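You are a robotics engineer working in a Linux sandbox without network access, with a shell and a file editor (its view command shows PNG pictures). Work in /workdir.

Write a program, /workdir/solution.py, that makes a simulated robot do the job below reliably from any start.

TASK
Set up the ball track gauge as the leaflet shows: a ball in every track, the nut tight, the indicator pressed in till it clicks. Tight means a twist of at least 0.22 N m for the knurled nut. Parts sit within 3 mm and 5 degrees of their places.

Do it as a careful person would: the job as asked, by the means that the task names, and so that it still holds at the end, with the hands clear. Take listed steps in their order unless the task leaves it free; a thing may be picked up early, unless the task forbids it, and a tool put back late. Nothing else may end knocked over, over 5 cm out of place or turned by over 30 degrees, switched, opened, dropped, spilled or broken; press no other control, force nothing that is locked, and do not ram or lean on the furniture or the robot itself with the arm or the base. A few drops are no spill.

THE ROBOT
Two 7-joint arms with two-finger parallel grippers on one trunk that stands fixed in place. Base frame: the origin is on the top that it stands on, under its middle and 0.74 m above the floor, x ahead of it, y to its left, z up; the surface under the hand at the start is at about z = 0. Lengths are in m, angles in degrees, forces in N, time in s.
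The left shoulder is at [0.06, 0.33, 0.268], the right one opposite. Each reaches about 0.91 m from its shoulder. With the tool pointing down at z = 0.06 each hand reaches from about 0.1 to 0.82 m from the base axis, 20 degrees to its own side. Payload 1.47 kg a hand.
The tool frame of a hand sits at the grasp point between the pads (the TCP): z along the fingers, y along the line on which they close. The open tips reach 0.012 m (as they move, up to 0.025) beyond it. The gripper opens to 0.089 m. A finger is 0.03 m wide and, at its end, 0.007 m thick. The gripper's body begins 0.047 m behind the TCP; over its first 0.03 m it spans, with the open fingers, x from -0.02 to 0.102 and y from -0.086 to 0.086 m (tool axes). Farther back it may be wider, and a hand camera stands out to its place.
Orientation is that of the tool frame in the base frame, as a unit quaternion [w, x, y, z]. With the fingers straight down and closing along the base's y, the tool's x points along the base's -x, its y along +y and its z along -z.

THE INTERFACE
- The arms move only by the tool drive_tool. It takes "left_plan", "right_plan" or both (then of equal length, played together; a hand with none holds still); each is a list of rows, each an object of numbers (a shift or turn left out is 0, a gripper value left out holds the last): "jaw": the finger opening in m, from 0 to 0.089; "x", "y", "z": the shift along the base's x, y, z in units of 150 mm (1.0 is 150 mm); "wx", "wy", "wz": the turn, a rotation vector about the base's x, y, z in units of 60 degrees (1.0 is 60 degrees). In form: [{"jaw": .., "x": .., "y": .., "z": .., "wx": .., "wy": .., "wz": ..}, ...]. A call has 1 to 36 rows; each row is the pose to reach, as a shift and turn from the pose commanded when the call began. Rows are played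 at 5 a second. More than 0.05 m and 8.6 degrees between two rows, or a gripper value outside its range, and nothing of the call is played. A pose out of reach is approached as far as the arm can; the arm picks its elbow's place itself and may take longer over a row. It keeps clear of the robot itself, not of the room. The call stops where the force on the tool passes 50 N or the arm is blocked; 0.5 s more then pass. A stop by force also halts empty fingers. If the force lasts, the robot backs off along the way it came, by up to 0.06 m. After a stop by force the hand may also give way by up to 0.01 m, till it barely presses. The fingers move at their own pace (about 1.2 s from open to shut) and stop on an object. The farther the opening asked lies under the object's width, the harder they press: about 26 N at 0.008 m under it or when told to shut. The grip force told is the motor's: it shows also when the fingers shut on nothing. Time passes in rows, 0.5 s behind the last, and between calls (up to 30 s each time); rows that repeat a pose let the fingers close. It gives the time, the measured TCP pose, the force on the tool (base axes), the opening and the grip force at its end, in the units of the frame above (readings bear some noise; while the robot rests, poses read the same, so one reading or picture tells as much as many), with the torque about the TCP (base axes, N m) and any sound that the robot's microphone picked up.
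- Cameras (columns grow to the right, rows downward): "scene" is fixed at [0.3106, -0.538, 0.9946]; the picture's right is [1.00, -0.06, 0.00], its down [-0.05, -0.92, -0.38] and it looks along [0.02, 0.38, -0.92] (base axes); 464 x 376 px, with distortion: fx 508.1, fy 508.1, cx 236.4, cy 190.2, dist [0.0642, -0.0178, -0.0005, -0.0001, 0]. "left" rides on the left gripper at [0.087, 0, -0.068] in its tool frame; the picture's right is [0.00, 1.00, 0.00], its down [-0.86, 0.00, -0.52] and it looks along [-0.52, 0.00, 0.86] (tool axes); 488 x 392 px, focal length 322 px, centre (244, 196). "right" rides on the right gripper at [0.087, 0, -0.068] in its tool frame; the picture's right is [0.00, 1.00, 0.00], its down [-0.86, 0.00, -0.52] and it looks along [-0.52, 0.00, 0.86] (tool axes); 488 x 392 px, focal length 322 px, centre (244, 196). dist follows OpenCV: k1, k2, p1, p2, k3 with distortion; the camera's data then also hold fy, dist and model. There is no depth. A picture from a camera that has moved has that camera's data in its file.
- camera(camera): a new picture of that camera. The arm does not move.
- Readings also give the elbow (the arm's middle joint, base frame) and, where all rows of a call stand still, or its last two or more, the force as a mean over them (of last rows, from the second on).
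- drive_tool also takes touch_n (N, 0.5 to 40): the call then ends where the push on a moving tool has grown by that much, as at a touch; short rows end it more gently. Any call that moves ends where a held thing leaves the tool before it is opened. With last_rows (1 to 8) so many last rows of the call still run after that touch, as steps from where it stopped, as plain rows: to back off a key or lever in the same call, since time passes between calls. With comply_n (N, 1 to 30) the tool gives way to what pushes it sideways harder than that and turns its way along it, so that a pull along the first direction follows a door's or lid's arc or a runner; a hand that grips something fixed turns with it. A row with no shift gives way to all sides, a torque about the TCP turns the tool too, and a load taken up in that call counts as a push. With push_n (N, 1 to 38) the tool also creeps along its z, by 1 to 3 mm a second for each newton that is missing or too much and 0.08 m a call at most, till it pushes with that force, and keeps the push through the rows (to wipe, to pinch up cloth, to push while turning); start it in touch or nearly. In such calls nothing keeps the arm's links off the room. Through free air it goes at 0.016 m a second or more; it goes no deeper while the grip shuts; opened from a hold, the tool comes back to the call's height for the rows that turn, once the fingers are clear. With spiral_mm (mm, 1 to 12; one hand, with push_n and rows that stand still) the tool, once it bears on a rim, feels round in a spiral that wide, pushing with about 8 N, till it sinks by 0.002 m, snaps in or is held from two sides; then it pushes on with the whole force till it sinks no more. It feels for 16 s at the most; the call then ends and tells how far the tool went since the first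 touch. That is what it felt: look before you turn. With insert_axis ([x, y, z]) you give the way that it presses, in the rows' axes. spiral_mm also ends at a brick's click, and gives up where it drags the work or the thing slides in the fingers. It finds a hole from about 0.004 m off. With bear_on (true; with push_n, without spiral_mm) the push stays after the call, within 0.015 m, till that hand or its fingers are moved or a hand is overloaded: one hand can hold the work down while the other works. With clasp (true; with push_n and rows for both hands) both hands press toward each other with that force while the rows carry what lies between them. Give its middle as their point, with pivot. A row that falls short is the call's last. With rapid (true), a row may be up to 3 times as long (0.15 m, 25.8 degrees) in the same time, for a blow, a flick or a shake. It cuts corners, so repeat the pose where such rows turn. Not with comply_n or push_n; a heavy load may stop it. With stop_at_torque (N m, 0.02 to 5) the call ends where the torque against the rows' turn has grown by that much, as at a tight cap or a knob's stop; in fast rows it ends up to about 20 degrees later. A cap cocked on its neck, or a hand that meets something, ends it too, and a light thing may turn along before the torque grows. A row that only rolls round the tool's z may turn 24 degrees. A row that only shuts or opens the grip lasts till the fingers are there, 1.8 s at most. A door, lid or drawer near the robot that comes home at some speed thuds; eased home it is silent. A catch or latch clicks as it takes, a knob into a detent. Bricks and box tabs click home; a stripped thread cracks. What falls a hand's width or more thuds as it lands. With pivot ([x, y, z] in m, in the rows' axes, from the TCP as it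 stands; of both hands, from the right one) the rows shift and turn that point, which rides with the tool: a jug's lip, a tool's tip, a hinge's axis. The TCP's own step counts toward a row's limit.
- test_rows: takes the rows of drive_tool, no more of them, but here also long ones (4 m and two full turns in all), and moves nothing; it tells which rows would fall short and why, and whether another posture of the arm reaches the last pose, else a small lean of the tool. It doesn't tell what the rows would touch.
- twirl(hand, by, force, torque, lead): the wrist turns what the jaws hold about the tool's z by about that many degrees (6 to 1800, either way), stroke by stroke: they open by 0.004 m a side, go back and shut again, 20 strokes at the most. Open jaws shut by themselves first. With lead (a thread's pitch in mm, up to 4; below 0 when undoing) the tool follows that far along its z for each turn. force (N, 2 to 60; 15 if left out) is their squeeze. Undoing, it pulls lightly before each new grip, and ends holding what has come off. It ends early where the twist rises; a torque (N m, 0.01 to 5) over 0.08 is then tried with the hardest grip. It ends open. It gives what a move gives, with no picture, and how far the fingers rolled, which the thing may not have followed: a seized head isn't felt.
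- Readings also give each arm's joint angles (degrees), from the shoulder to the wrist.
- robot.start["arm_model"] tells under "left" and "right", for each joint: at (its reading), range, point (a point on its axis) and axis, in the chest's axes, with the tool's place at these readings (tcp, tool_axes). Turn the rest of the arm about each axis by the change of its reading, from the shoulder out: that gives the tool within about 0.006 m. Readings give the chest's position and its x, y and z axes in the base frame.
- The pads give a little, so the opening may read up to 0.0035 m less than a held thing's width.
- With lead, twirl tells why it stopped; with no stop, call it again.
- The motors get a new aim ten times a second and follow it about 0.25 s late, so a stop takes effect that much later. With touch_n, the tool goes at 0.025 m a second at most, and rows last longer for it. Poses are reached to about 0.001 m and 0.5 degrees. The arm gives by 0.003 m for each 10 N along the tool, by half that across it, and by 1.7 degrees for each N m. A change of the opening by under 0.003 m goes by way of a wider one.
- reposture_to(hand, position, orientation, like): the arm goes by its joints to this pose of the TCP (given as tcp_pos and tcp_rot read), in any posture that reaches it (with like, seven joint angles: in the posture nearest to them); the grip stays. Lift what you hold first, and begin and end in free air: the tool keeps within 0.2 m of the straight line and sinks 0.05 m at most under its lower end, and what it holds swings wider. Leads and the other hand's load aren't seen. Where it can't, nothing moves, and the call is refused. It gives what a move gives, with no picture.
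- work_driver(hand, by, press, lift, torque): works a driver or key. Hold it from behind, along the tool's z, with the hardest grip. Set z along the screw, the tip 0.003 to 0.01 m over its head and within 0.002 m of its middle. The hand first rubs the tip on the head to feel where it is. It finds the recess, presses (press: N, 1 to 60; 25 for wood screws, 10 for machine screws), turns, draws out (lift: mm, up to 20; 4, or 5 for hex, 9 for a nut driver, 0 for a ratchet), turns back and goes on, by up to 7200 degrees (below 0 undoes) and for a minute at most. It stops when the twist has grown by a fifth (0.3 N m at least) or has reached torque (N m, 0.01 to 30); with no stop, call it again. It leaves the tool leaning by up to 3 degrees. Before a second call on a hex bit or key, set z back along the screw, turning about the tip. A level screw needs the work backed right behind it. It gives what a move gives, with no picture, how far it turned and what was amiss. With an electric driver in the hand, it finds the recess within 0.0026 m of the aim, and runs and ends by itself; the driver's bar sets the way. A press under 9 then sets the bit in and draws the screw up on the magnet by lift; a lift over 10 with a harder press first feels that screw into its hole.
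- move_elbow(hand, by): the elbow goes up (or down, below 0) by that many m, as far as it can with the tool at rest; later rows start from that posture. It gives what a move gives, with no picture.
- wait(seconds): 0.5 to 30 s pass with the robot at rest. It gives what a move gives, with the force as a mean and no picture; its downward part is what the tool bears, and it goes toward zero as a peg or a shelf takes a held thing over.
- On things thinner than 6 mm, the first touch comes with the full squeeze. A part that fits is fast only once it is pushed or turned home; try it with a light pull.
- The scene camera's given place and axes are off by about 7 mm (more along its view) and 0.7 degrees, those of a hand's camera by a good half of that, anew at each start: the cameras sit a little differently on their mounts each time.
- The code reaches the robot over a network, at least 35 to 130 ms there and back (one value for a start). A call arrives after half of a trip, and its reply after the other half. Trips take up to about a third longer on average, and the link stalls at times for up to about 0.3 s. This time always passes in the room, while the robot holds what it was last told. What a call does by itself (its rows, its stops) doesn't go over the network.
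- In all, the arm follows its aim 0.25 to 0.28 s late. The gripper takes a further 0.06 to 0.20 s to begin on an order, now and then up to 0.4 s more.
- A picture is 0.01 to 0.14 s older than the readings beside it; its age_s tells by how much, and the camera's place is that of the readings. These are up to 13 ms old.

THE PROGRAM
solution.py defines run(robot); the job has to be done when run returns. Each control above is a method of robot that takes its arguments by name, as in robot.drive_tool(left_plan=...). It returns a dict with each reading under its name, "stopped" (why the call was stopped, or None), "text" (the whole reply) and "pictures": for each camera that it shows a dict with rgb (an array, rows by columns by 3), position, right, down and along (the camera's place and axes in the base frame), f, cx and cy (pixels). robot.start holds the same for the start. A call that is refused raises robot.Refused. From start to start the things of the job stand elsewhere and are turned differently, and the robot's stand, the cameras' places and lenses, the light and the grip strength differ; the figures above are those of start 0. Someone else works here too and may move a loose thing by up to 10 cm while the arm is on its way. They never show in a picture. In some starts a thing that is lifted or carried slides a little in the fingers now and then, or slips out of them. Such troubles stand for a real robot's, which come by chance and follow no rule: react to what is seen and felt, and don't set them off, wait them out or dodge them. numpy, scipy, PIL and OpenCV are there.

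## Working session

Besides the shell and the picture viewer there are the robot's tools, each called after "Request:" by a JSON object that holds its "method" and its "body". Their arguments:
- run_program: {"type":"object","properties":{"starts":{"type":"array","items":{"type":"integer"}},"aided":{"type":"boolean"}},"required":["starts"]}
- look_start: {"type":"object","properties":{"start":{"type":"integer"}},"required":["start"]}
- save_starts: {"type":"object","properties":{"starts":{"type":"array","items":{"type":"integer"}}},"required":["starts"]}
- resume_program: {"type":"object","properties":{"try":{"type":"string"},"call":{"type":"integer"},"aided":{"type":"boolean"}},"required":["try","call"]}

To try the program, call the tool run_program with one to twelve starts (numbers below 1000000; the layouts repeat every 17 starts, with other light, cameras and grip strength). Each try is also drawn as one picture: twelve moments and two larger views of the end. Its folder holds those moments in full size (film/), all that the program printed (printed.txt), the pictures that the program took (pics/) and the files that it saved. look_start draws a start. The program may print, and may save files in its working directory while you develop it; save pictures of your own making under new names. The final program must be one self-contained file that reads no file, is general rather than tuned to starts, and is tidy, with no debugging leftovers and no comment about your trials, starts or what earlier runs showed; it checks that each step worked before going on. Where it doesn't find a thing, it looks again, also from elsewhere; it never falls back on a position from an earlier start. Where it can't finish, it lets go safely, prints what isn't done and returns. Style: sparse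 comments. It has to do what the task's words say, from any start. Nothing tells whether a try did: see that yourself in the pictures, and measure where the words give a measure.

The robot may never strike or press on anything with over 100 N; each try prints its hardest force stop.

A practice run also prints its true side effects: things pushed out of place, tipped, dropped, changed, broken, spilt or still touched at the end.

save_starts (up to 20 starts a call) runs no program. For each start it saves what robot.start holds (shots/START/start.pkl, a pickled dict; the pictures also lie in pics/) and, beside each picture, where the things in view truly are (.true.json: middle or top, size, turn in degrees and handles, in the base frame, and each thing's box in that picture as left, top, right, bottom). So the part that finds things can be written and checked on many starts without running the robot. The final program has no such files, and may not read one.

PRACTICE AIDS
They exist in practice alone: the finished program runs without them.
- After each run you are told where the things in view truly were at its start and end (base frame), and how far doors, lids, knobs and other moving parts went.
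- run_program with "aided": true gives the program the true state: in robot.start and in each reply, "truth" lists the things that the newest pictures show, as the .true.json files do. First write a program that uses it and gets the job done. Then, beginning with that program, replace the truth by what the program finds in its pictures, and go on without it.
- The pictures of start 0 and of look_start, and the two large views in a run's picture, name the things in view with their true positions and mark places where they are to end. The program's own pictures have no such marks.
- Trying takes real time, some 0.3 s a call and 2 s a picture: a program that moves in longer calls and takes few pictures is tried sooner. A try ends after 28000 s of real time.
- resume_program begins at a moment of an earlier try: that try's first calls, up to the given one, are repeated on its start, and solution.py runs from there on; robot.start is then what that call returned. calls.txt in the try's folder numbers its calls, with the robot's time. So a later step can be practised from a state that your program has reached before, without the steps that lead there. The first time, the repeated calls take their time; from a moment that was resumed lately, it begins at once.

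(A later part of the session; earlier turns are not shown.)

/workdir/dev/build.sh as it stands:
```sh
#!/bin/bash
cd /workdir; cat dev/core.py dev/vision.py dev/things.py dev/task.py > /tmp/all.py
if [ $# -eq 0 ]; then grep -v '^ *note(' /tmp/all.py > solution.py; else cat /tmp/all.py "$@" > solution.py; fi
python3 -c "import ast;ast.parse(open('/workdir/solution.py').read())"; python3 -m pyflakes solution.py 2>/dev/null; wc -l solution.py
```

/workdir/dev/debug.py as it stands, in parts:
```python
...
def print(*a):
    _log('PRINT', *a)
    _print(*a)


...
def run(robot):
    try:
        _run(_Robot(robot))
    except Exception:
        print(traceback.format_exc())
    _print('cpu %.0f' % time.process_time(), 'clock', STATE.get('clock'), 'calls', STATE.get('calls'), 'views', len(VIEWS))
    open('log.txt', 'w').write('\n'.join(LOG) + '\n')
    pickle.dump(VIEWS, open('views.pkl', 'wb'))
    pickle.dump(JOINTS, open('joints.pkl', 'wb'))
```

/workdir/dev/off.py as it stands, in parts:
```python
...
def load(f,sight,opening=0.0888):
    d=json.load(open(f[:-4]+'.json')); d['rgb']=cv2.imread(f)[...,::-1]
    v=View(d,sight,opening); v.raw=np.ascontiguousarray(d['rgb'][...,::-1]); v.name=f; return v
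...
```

Request:
{"method": "run_program", "body": {"starts": [5,9]}}

```text
start 5: the program ran to its end; ended at 3 s after 1 calls; force stops 0; side effects: none; picture: runs/018_start5/film.png
truly, at the start (base frame, m): steel ball middle [0.165, -0.407, 0.025], turned -147.0 degrees; steel ball middle [0.188, -0.442, 0.025], turned -147.0 degrees; steel ball middle [0.211, -0.477, 0.025], turned -147.0 degrees; steel ball middle [0.2, -0.384, 0.025], turned -147.0 degrees; steel ball middle [0.224, -0.419, 0.025], turned -147.0 degrees; steel ball middle [0.247, -0.454, 0.025], turned -147.0 degrees; ball cover middle [0.361, 0.095, 0.011], turned -167.0 degrees; round indicator middle [0.315, -0.291, 0.031], turned -100.0 degrees; leaflet middle [0.544, -0.08, 0.133], turned -86.0 degrees; indicator stand middle [0.315, -0.291, 0.013], turned -100.0 degrees; ball stand middle [0.206, -0.43, 0.01], turned -57.0 degrees
truly, at the end (base frame, m): steel ball middle [0.165, -0.407, 0.025], turned -147.0 degrees; steel ball middle [0.188, -0.442, 0.025], turned -147.0 degrees; steel ball middle [0.211, -0.477, 0.025], turned -147.0 degrees; steel ball middle [0.2, -0.384, 0.025], turned -147.0 degrees; steel ball middle [0.224, -0.419, 0.025], turned -147.0 degrees; steel ball middle [0.247, -0.454, 0.025], turned -147.0 degrees; ball cover middle [0.361, 0.095, 0.011], turned -167.0 degrees; round indicator middle [0.315, -0.291, 0.031], turned -100.0 degrees; ball stand middle [0.206, -0.43, 0.01], turned -57.0 degrees
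Traceback (most recent call last):
  File "solution.py", line 990, in run
    _run(_Robot(robot))
    ~~~~^^^^^^^^^^^^^^^
  File "solution.py", line 913, in run
    Job(robot).work()
    ~~~~~~~~~~~~~~~^^
  File "solution.py", line 904, in work
    steps[0][1](*steps[0][2:])
    ~~~~~~~~~~~^^^^^^^^^^^^^^^
  File "solution.py", line 885, in get_ready
    self.eyes.measure_gauge(self.eyes.survey())
                            ~~~~~~~~~~~~~~~~^^
  File "solution.py", line 631, in survey
    views = [self.sweep_view(*aim) for aim in SWEEP[:3]]
             ~~~~~~~~~~~~~~~^^^^^^
  File "solution.py", line 599, in sweep_view
    return self.look_at(self.hand.base + radius * spoke(heading), 0.48)
           ~~~~~~~~~~~~^^^^^^^^^^^^^^^^^^^^^^^^^^^^^^^^^^^^^^^^^^^^^^^^
  File "solution.py", line 595, in look_at
    self.hand.go(*self.hand.aim_camera(target, distance, roll, pitch), jaw=0.075)
    ~~~~~~~~~~~~^^^^^^^^^^^^^^^^^^^^^^^^^^^^^^^^^^^^^^^^^^^^^^^^^^^^^^^^^^^^^^^^^
  File "solution.py", line 527, in go
    if self.clearance([up] + self.path([over], 0.015, up), opening) > 0.011:
       ~~~~~~~~~~~~~~^^^^^^^^^^^^^^^^^^^^^^^^^^^^^^^^^^^^^^^^^^^^^^
  File "solution.py", line 519, in clearance
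    return float(self.bench.gap(np.concatenate([p + points @ R.T for p, R in poses]), (self.held, self.bench.mast, *but)).min())
                 ~~~~~~~~~~~~~~^^^^^^^^^^^^^^^^^^^^^^^^^^^^^^^^^^^^^^^^^^^^^^^^^^^^^^^^^^^^^^^^^^^^^^^^^^^^^^^^^^^^^^^^^^
  File "solution.py", line 486, in gap
    return np.min([thing.gap(points) for thing in self.things(but)], 0)
           ~~~~~~^^^^^^^^^^^^^^^^^^^^^^^^^^^^^^^^^^^^^^^^^^^^^^^^^^^^^^
ValueError: zero-size array to reduction operation minimum which has no identity

cpu 1 clock 3.0 calls 1 views 0

start 9: the program ran to its end; ended at 2 s after 1 calls; force stops 0; side effects: none; picture: runs/018_start9/film.png
truly, at the start (base frame, m): gauge cone middle [0.17, -0.141, 0.023], turned 145.0 degrees; steel ball middle [0.245, -0.313, 0.025], turned 153.0 degrees; steel ball middle [0.226, -0.35, 0.025], turned 153.0 degrees; steel ball middle [0.207, -0.387, 0.025], turned 153.0 degrees; steel ball middle [0.282, -0.332, 0.025], turned 153.0 degrees; steel ball middle [0.263, -0.369, 0.025], turned 153.0 degrees; steel ball middle [0.244, -0.406, 0.025], turned 153.0 degrees; ball cover middle [0.251, 0.012, 0.011], turned -146.0 degrees; knurled nut middle [0.149, 0.074, 0.008], turned -164.0 degrees; round indicator middle [0.364, -0.313, 0.031], turned -90.0 degrees; leaflet middle [0.535, -0.132, 0.133], turned -88.0 degrees
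truly, at the end (base frame, m): gauge cone middle [0.17, -0.141, 0.023], turned 145.0 degrees; steel ball middle [0.245, -0.313, 0.025], turned 153.0 degrees; steel ball middle [0.226, -0.35, 0.025], turned 153.0 degrees; steel ball middle [0.207, -0.387, 0.025], turned 153.0 degrees; steel ball middle [0.282, -0.332, 0.025], turned 153.0 degrees; steel ball middle [0.263, -0.369, 0.025], turned 153.0 degrees; steel ball middle [0.244, -0.406, 0.025], turned 153.0 degrees; ball cover middle [0.251, 0.012, 0.011], turned -146.0 degrees; knurled nut middle [0.149, 0.074, 0.008], turned -164.0 degrees; round indicator middle [0.364, -0.313, 0.031], turned -90.0 degrees
Traceback (most recent call last):
  File "solution.py", line 990, in run
    _run(_Robot(robot))
    ~~~~^^^^^^^^^^^^^^^
  File "solution.py", line 913, in run
    Job(robot).work()
    ~~~~~~~~~~~~~~~^^
  File "solution.py", line 904, in work
    steps[0][1](*steps[0][2:])
    ~~~~~~~~~~~^^^^^^^^^^^^^^^
  File "solution.py", line 885, in get_ready
    self.eyes.measure_gauge(self.eyes.survey())
                            ~~~~~~~~~~~~~~~~^^
  File "solution.py", line 631, in survey
    views = [self.sweep_view(*aim) for aim in SWEEP[:3]]
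             ~~~~~~~~~~~~~~~^^^^^^
  File "solution.py", line 599, in sweep_view
    return self.look_at(self.hand.base + radius * spoke(heading), 0.48)
           ~~~~~~~~~~~~^^^^^^^^^^^^^^^^^^^^^^^^^^^^^^^^^^^^^^^^^^^^^^^^
  File "solution.py", line 595, in look_at
    self.hand.go(*self.hand.aim_camera(target, distance, roll, pitch), jaw=0.075)
    ~~~~~~~~~~~~^^^^^^^^^^^^^^^^^^^^^^^^^^^^^^^^^^^^^^^^^^^^^^^^^^^^^^^^^^^^^^^^^
  File "solution.py", line 527, in go
    if self.clearance([up] + self.path([over], 0.015, up), opening) > 0.011:
       ~~~~~~~~~~~~~~^^^^^^^^^^^^^^^^^^^^^^^^^^^^^^^^^^^^^^^^^^^^^^
  File "solution.py", line 519, in clearance
    return float(self.bench.gap(np.concatenate([p + points @ R.T for p, R in poses]), (self.held, self.bench.mast, *but)).min())
                 ~~~~~~~~~~~~~~^^^^^^^^^^^^^^^^^^^^^^^^^^^^^^^^^^^^^^^^^^^^^^^^^^^^^^^^^^^^^^^^^^^^^^^^^^^^^^^^^^^^^^^^^^
  File "solution.py", line 486, in gap
    return np.min([thing.gap(points) for thing in self.things(but)], 0)
           ~~~~~~^^^^^^^^^^^^^^^^^^^^^^^^^^^^^^^^^^^^^^^^^^^^^^^^^^^^^^
ValueError: zero-size array to reduction operation minimum which has no identity

cpu 1 clock 2.4 calls 1 views 0
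```

```bash
cd /workdir; sed -i 's/for thing in self.things(but)\], 0)/for thing in self.things(but)], 0, initial=1.0)/' dev/things.py; sed -i 's/print(traceback.format_exc())/print(traceback.format_exc(limit=-3)[-700:])/' dev/debug.py; dev/build.sh dev/debug.py
```

```text
996 solution.py
```

Request:
{"method": "run_program", "body": {"starts": [5,9], "aided": true}}

```text
start 5: the program ran to its end; ended at 167 s after 102 calls; force stops 0; side effects: none; picture: runs/019_start5/film.png
truly, at the start (base frame, m): steel ball middle [0.165, -0.407, 0.025], turned -147.0 degrees; steel ball middle [0.188, -0.442, 0.025], turned -147.0 degrees; steel ball middle [0.211, -0.477, 0.025], turned -147.0 degrees; steel ball middle [0.2, -0.384, 0.025], turned -147.0 degrees; steel ball middle [0.224, -0.419, 0.025], turned -147.0 degrees; steel ball middle [0.247, -0.454, 0.025], turned -147.0 degrees; ball cover middle [0.361, 0.095, 0.011], turned -167.0 degrees; round indicator middle [0.315, -0.291, 0.031], turned -100.0 degrees; leaflet middle [0.544, -0.08, 0.133], turned -86.0 degrees; indicator stand middle [0.315, -0.291, 0.013], turned -100.0 degrees; ball stand middle [0.206, -0.43, 0.01], turned -57.0 degrees
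truly, at the end (base frame, m): gauge cone middle [0.27, -0.187, 0.041], turned 178.0 degrees; steel ball middle [0.165, -0.407, 0.025], turned -147.0 degrees; steel ball middle [0.188, -0.442, 0.025], turned -147.0 degrees; steel ball middle [0.201, -0.383, 0.025], turned -147.0 degrees; steel ball middle [0.224, -0.419, 0.025], turned -147.0 degrees; ball cover middle [0.361, 0.095, 0.011], turned -167.0 degrees; knurled nut middle [0.123, 0.091, 0.008], turned -149.0 degrees; round indicator middle [0.315, -0.291, 0.031], turned -100.0 degrees; ball stand middle [0.206, -0.43, 0.01], turned -57.0 degrees; indicator stand middle [0.315, -0.291, 0.013], turned -100.0 degrees
the hand did not get down to the ball; trying again
the hand did not get down to the ball; trying again
the hand did not get down to the ball; trying again
the hand did not get down to the ball; trying again
the hand did not get down to the ball; trying again
the hand did not get down to the ball; trying again
Stopped because it kept going wrong. Not done: the balls, the cover, the nut, the indicator.
cpu 50 clock 166.7 calls 102 views 34

start 9: the program ran to its end; ended at 442 s after 193 calls; force stops 0; side effects: none; picture: runs/019_start9/film.png
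truly, at the start (base frame, m): gauge cone middle [0.17, -0.141, 0.023], turned 145.0 degrees; steel ball middle [0.245, -0.313, 0.025], turned 153.0 degrees; steel ball middle [0.226, -0.35, 0.025], turned 153.0 degrees; steel ball middle [0.207, -0.387, 0.025], turned 153.0 degrees; steel ball middle [0.282, -0.332, 0.025], turned 153.0 degrees; steel ball middle [0.263, -0.369, 0.025], turned 153.0 degrees; steel ball middle [0.244, -0.406, 0.025], turned 153.0 degrees; ball cover middle [0.251, 0.012, 0.011], turned -146.0 degrees; knurled nut middle [0.149, 0.074, 0.008], turned -164.0 degrees; round indicator middle [0.364, -0.313, 0.031], turned -90.0 degrees; leaflet middle [0.535, -0.132, 0.133], turned -88.0 degrees
truly, at the end (base frame, m): gauge cone middle [0.27, -0.187, 0.041], turned 107.0 degrees; steel ball middle [0.266, -0.215, 0.04], turned -101.0 degrees; steel ball middle [0.248, -0.17, 0.04], turned 98.0 degrees; steel ball middle [0.296, -0.176, 0.04], turned -175.0 degrees; steel ball middle [0.247, -0.204, 0.04], turned -147.0 degrees; steel ball middle [0.266, -0.159, 0.04], turned -114.0 degrees; steel ball middle [0.296, -0.198, 0.04], turned 150.0 degrees; ball cover middle [0.269, -0.186, 0.058], turned -172.0 degrees; knurled nut middle [0.27, -0.187, 0.077], turned -120.0 degrees; round indicator middle [0.27, -0.187, 0.093], turned -60.0 degrees; indicator stand middle [0.364, -0.313, 0.013], turned -90.0 degrees; ball stand middle [0.245, -0.36, 0.01], turned -117.0 degrees; leaflet middle [0.535, -0.132, 0.133], turned -88.0 degrees
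the cone is not where it was; trying again
The gauge is set up.
cpu 54 clock 441.6 calls 193 views 59
```

```bash
cd /workdir; python3 - <<'E'
import pickle,numpy as np
for run,a,b in (('019_start5',28,80),('019_start9',128,175)):
    print(run)
    for j in pickle.load(open(f'/workdir/runs/{run}/joints.pkl','rb')):
        if a<=j[0]<=b:
            p=np.array(j[2])-[.06,-.33,0]; print(j[0],'h%.0f r%.3f z%.3f'%(np.degrees(np.arctan2(p[1],p[0])),np.hypot(*p[:2]),p[2]),np.round(j[3]).astype(int))
E
grep -m2 "short" runs/019_start5/log.txt | cut -c1-220;  grep -B3 -A3 "not where" runs/019_start9/log.txt | cut -c1-200
```

```text
019_start5
28 h34 r0.254 z0.075 [ 12 -29  27 170  21  38 -15]
29 h34 r0.253 z0.116 [ 13 -38  24 167  19  50 -15]
31 h35 r0.252 z0.149 [ 13 -58  33 172  27  53  19]
34 h-34 r0.226 z0.093 [-37 -40   4 175   4  45  -3]
36 h-33 r0.225 z0.045 [-37 -27   5 178   5  29  -3]
38 h-33 r0.225 z0.045 [-37 -27   5 178   5  29  -3]
39 h-33 r0.225 z0.045 [-37 -27   5 178   5  29  -3]
41 h-33 r0.225 z0.065 [-37 -34   5 177   5  36  -3]
42 h29 r0.273 z0.101 [ -6 -34  40 165  29  46  29]
44 h29 r0.273 z0.075 [ -6 -28  42 166  30  39  29]
45 h29 r0.273 z0.075 [ -6 -28  42 166  30  39  29]
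46 h29 r0.272 z0.105 [ -5 -35  39 164  29  48  29]
47 h35 r0.251 z0.149 [ 12 -59  34 172  28  54  19]
50 h-44 r0.211 z0.092 [-46 -46   3 178   3  48  -2]
52 h-44 r0.213 z0.045 [-46 -31   3 180   4  31  -2]
53 h-44 r0.212 z0.045 [-46 -31   4 180   3  31  -2]
55 h-44 r0.212 z0.045 [-46 -31   4 180   3  31  -2]
56 h-44 r0.212 z0.045 [-46 -31   4 180   3  31  -2]
58 h-44 r0.212 z0.066 [-46 -38   3 179   3  39  -1]
59 h33 r0.281 z0.100 [  2 -29  34 163  23  44  -5]
61 h33 r0.281 z0.076 [  1 -24  36 165  23  37  -4]
62 h33 r0.281 z0.076 [  1 -24  36 165  23  37  -4]
63 h33 r0.282 z0.105 [  3 -30  34 163  23  45  -5]
64 h35 r0.251 z0.149 [  9 -60  36 172  30  55  16]
67 h-28 r0.187 z0.092 [-37 -56  14 181  14  55  -9]
69 h-28 r0.187 z0.088 [-43 -57  23 181  24  56 -15]
70 h-28 r0.187 z0.108 [-44 -60  22 179  21  62 -15]
73 h-29 r0.187 z0.091 [-43 -58  23 181  23  57 -15]
75 h-29 r0.187 z0.090 [-43 -58  23 181  24  56 -16]
76 h-29 r0.187 z0.109 [-44 -62  22 179  21  62 -15]
79 h-28 r0.186 z0.091 [-44 -58  24 181  24  57 -16]
019_start9
129 h5 r0.185 z0.066 [ 42 -67 -58 180 -58  67  37]
130 h29 r0.234 z0.100 [ 82 -64 -60 168 -55  71 -10]
132 h29 r0.233 z0.076 [ 83 -61 -66 170 -61  66  -9]
133 h29 r0.234 z0.076 [ 83 -61 -66 169 -61  66  -8]
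134 h29 r0.235 z0.076 [ 83 -61 -66 169 -61  66  -9]
135 h29 r0.234 z0.105 [ 82 -65 -59 168 -55  72 -10]
136 h35 r0.250 z0.149 [ 71 -59 -33 170 -42  62  70]
139 h61 r0.392 z0.092 [134  -5 -74 143  -8  38   6]
141 h61 r0.391 z0.031 [120  16 -56 144  28  30 -20]
143 h61 r0.391 z0.031 [120  16 -56 144  27  30 -19]
144 h61 r0.391 z0.031 [120  16 -56 144  27  30 -19]
146 h61 r0.392 z0.050 [126  12 -63 144  20  32 -14]
147 h34 r0.255 z0.133 [ 80 -51 -47 163 -39  64  31]
149 h34 r0.255 z0.123 [ 79 -50 -48 164 -40  62  31]
150 h34 r0.253 z0.124 [ 79 -51 -48 164 -41  62  32]
151 h34 r0.254 z0.078 [ 80 -41 -54 168 -45  49  33]
152 h34 r0.254 z0.078 [ 80 -41 -54 168 -45  49  33]
153 h35 r0.254 z0.119 [ 79 -49 -48 165 -40  60  32]
156 h77 r0.415 z0.092 [133   4 -55 139   6  39  -4]
158 h78 r0.414 z0.029 [127  18 -47 140  27  30 -19]
160 h78 r0.414 z0.029 [127  18 -47 140  27  30 -19]
161 h78 r0.414 z0.029 [127  18 -47 140  27  30 -19]
163 h78 r0.413 z0.048 [130  14 -51 140  21  32 -15]
164 h34 r0.253 z0.132 [ 79 -52 -47 164 -39  64  32]
166 h34 r0.253 z0.122 [ 79 -50 -48 165 -40  61  32]
167 h34 r0.253 z0.102 [ 78 -46 -50 167 -43  55  31]
168 h34 r0.253 z0.102 [ 78 -46 -50 167 -43  55  31]
169 h35 r0.252 z0.103 [ 78 -47 -50 167 -42  56  32]
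170 h34 r0.253 z0.103 [ 78 -47 -50 167 -42  56  31]
171 h34 r0.253 z0.103 [ 78 -46 -50 166 -42  56  31]
172 h34 r0.254 z0.101 [ -2 -41  42 168  36  51 154]
173 h34 r0.254 z0.098 [ 24 -32  12 169  11  44  14]
174 h34 r0.254 z0.098 [ 24 -32  12 169  11  44  14]
175 h34 r0.254 z0.139 [ 23 -39  11 165  10  54  14]
 138.7 c69 v22    drive_tool touch_n=4  out of reach, approached as far as the arm can: row 3 (row 3: the arm would meet the robot's body; short by 0.005 m and 0.0 degrees) right [ 224.5 -418.5   88.3] F [0.5, 0.4, 0.2] 
 143.6 c75 v24    drive_tool touch_n=4  out of reach, approached as far as the arm can: row 3 (row 3: the arm would meet the robot's body; short by 0.007 m and 0.0 degrees) right [ 224.1 -419.2   90.2] F [0.3, -0.4, 0.7]
  62.9 c17 v6 confirm cone [ 186.2 -141.7    0. ] err[ 47.2 -76.7  -1.3] 0.07 0.05
  65.3 c19 v7 spot cone [140.8 -65.8   0. ] err[ 1.8 -0.8 -1.3] 0.77
  65.3 c19 v7 confirm cone [137.7 -65.6   0. ] err[-1.3 -0.6 -1.3] 0.70 0.83
  65.3 c19 v7 PRINT the cone is not where it was; trying again
  68.3 c22 v8 confirm cone [137.9 -66.2   0. ] err[-1.1 -1.2 -1.3] 0.65 0.78
  71.2 c24 v9 confirm cone [138.2 -66.3   0. ] err[-0.8 -1.3 -1.3] 0.56 0.72
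  71.2 c24 v9 miss [-0.01  0.29 -0.14]
```

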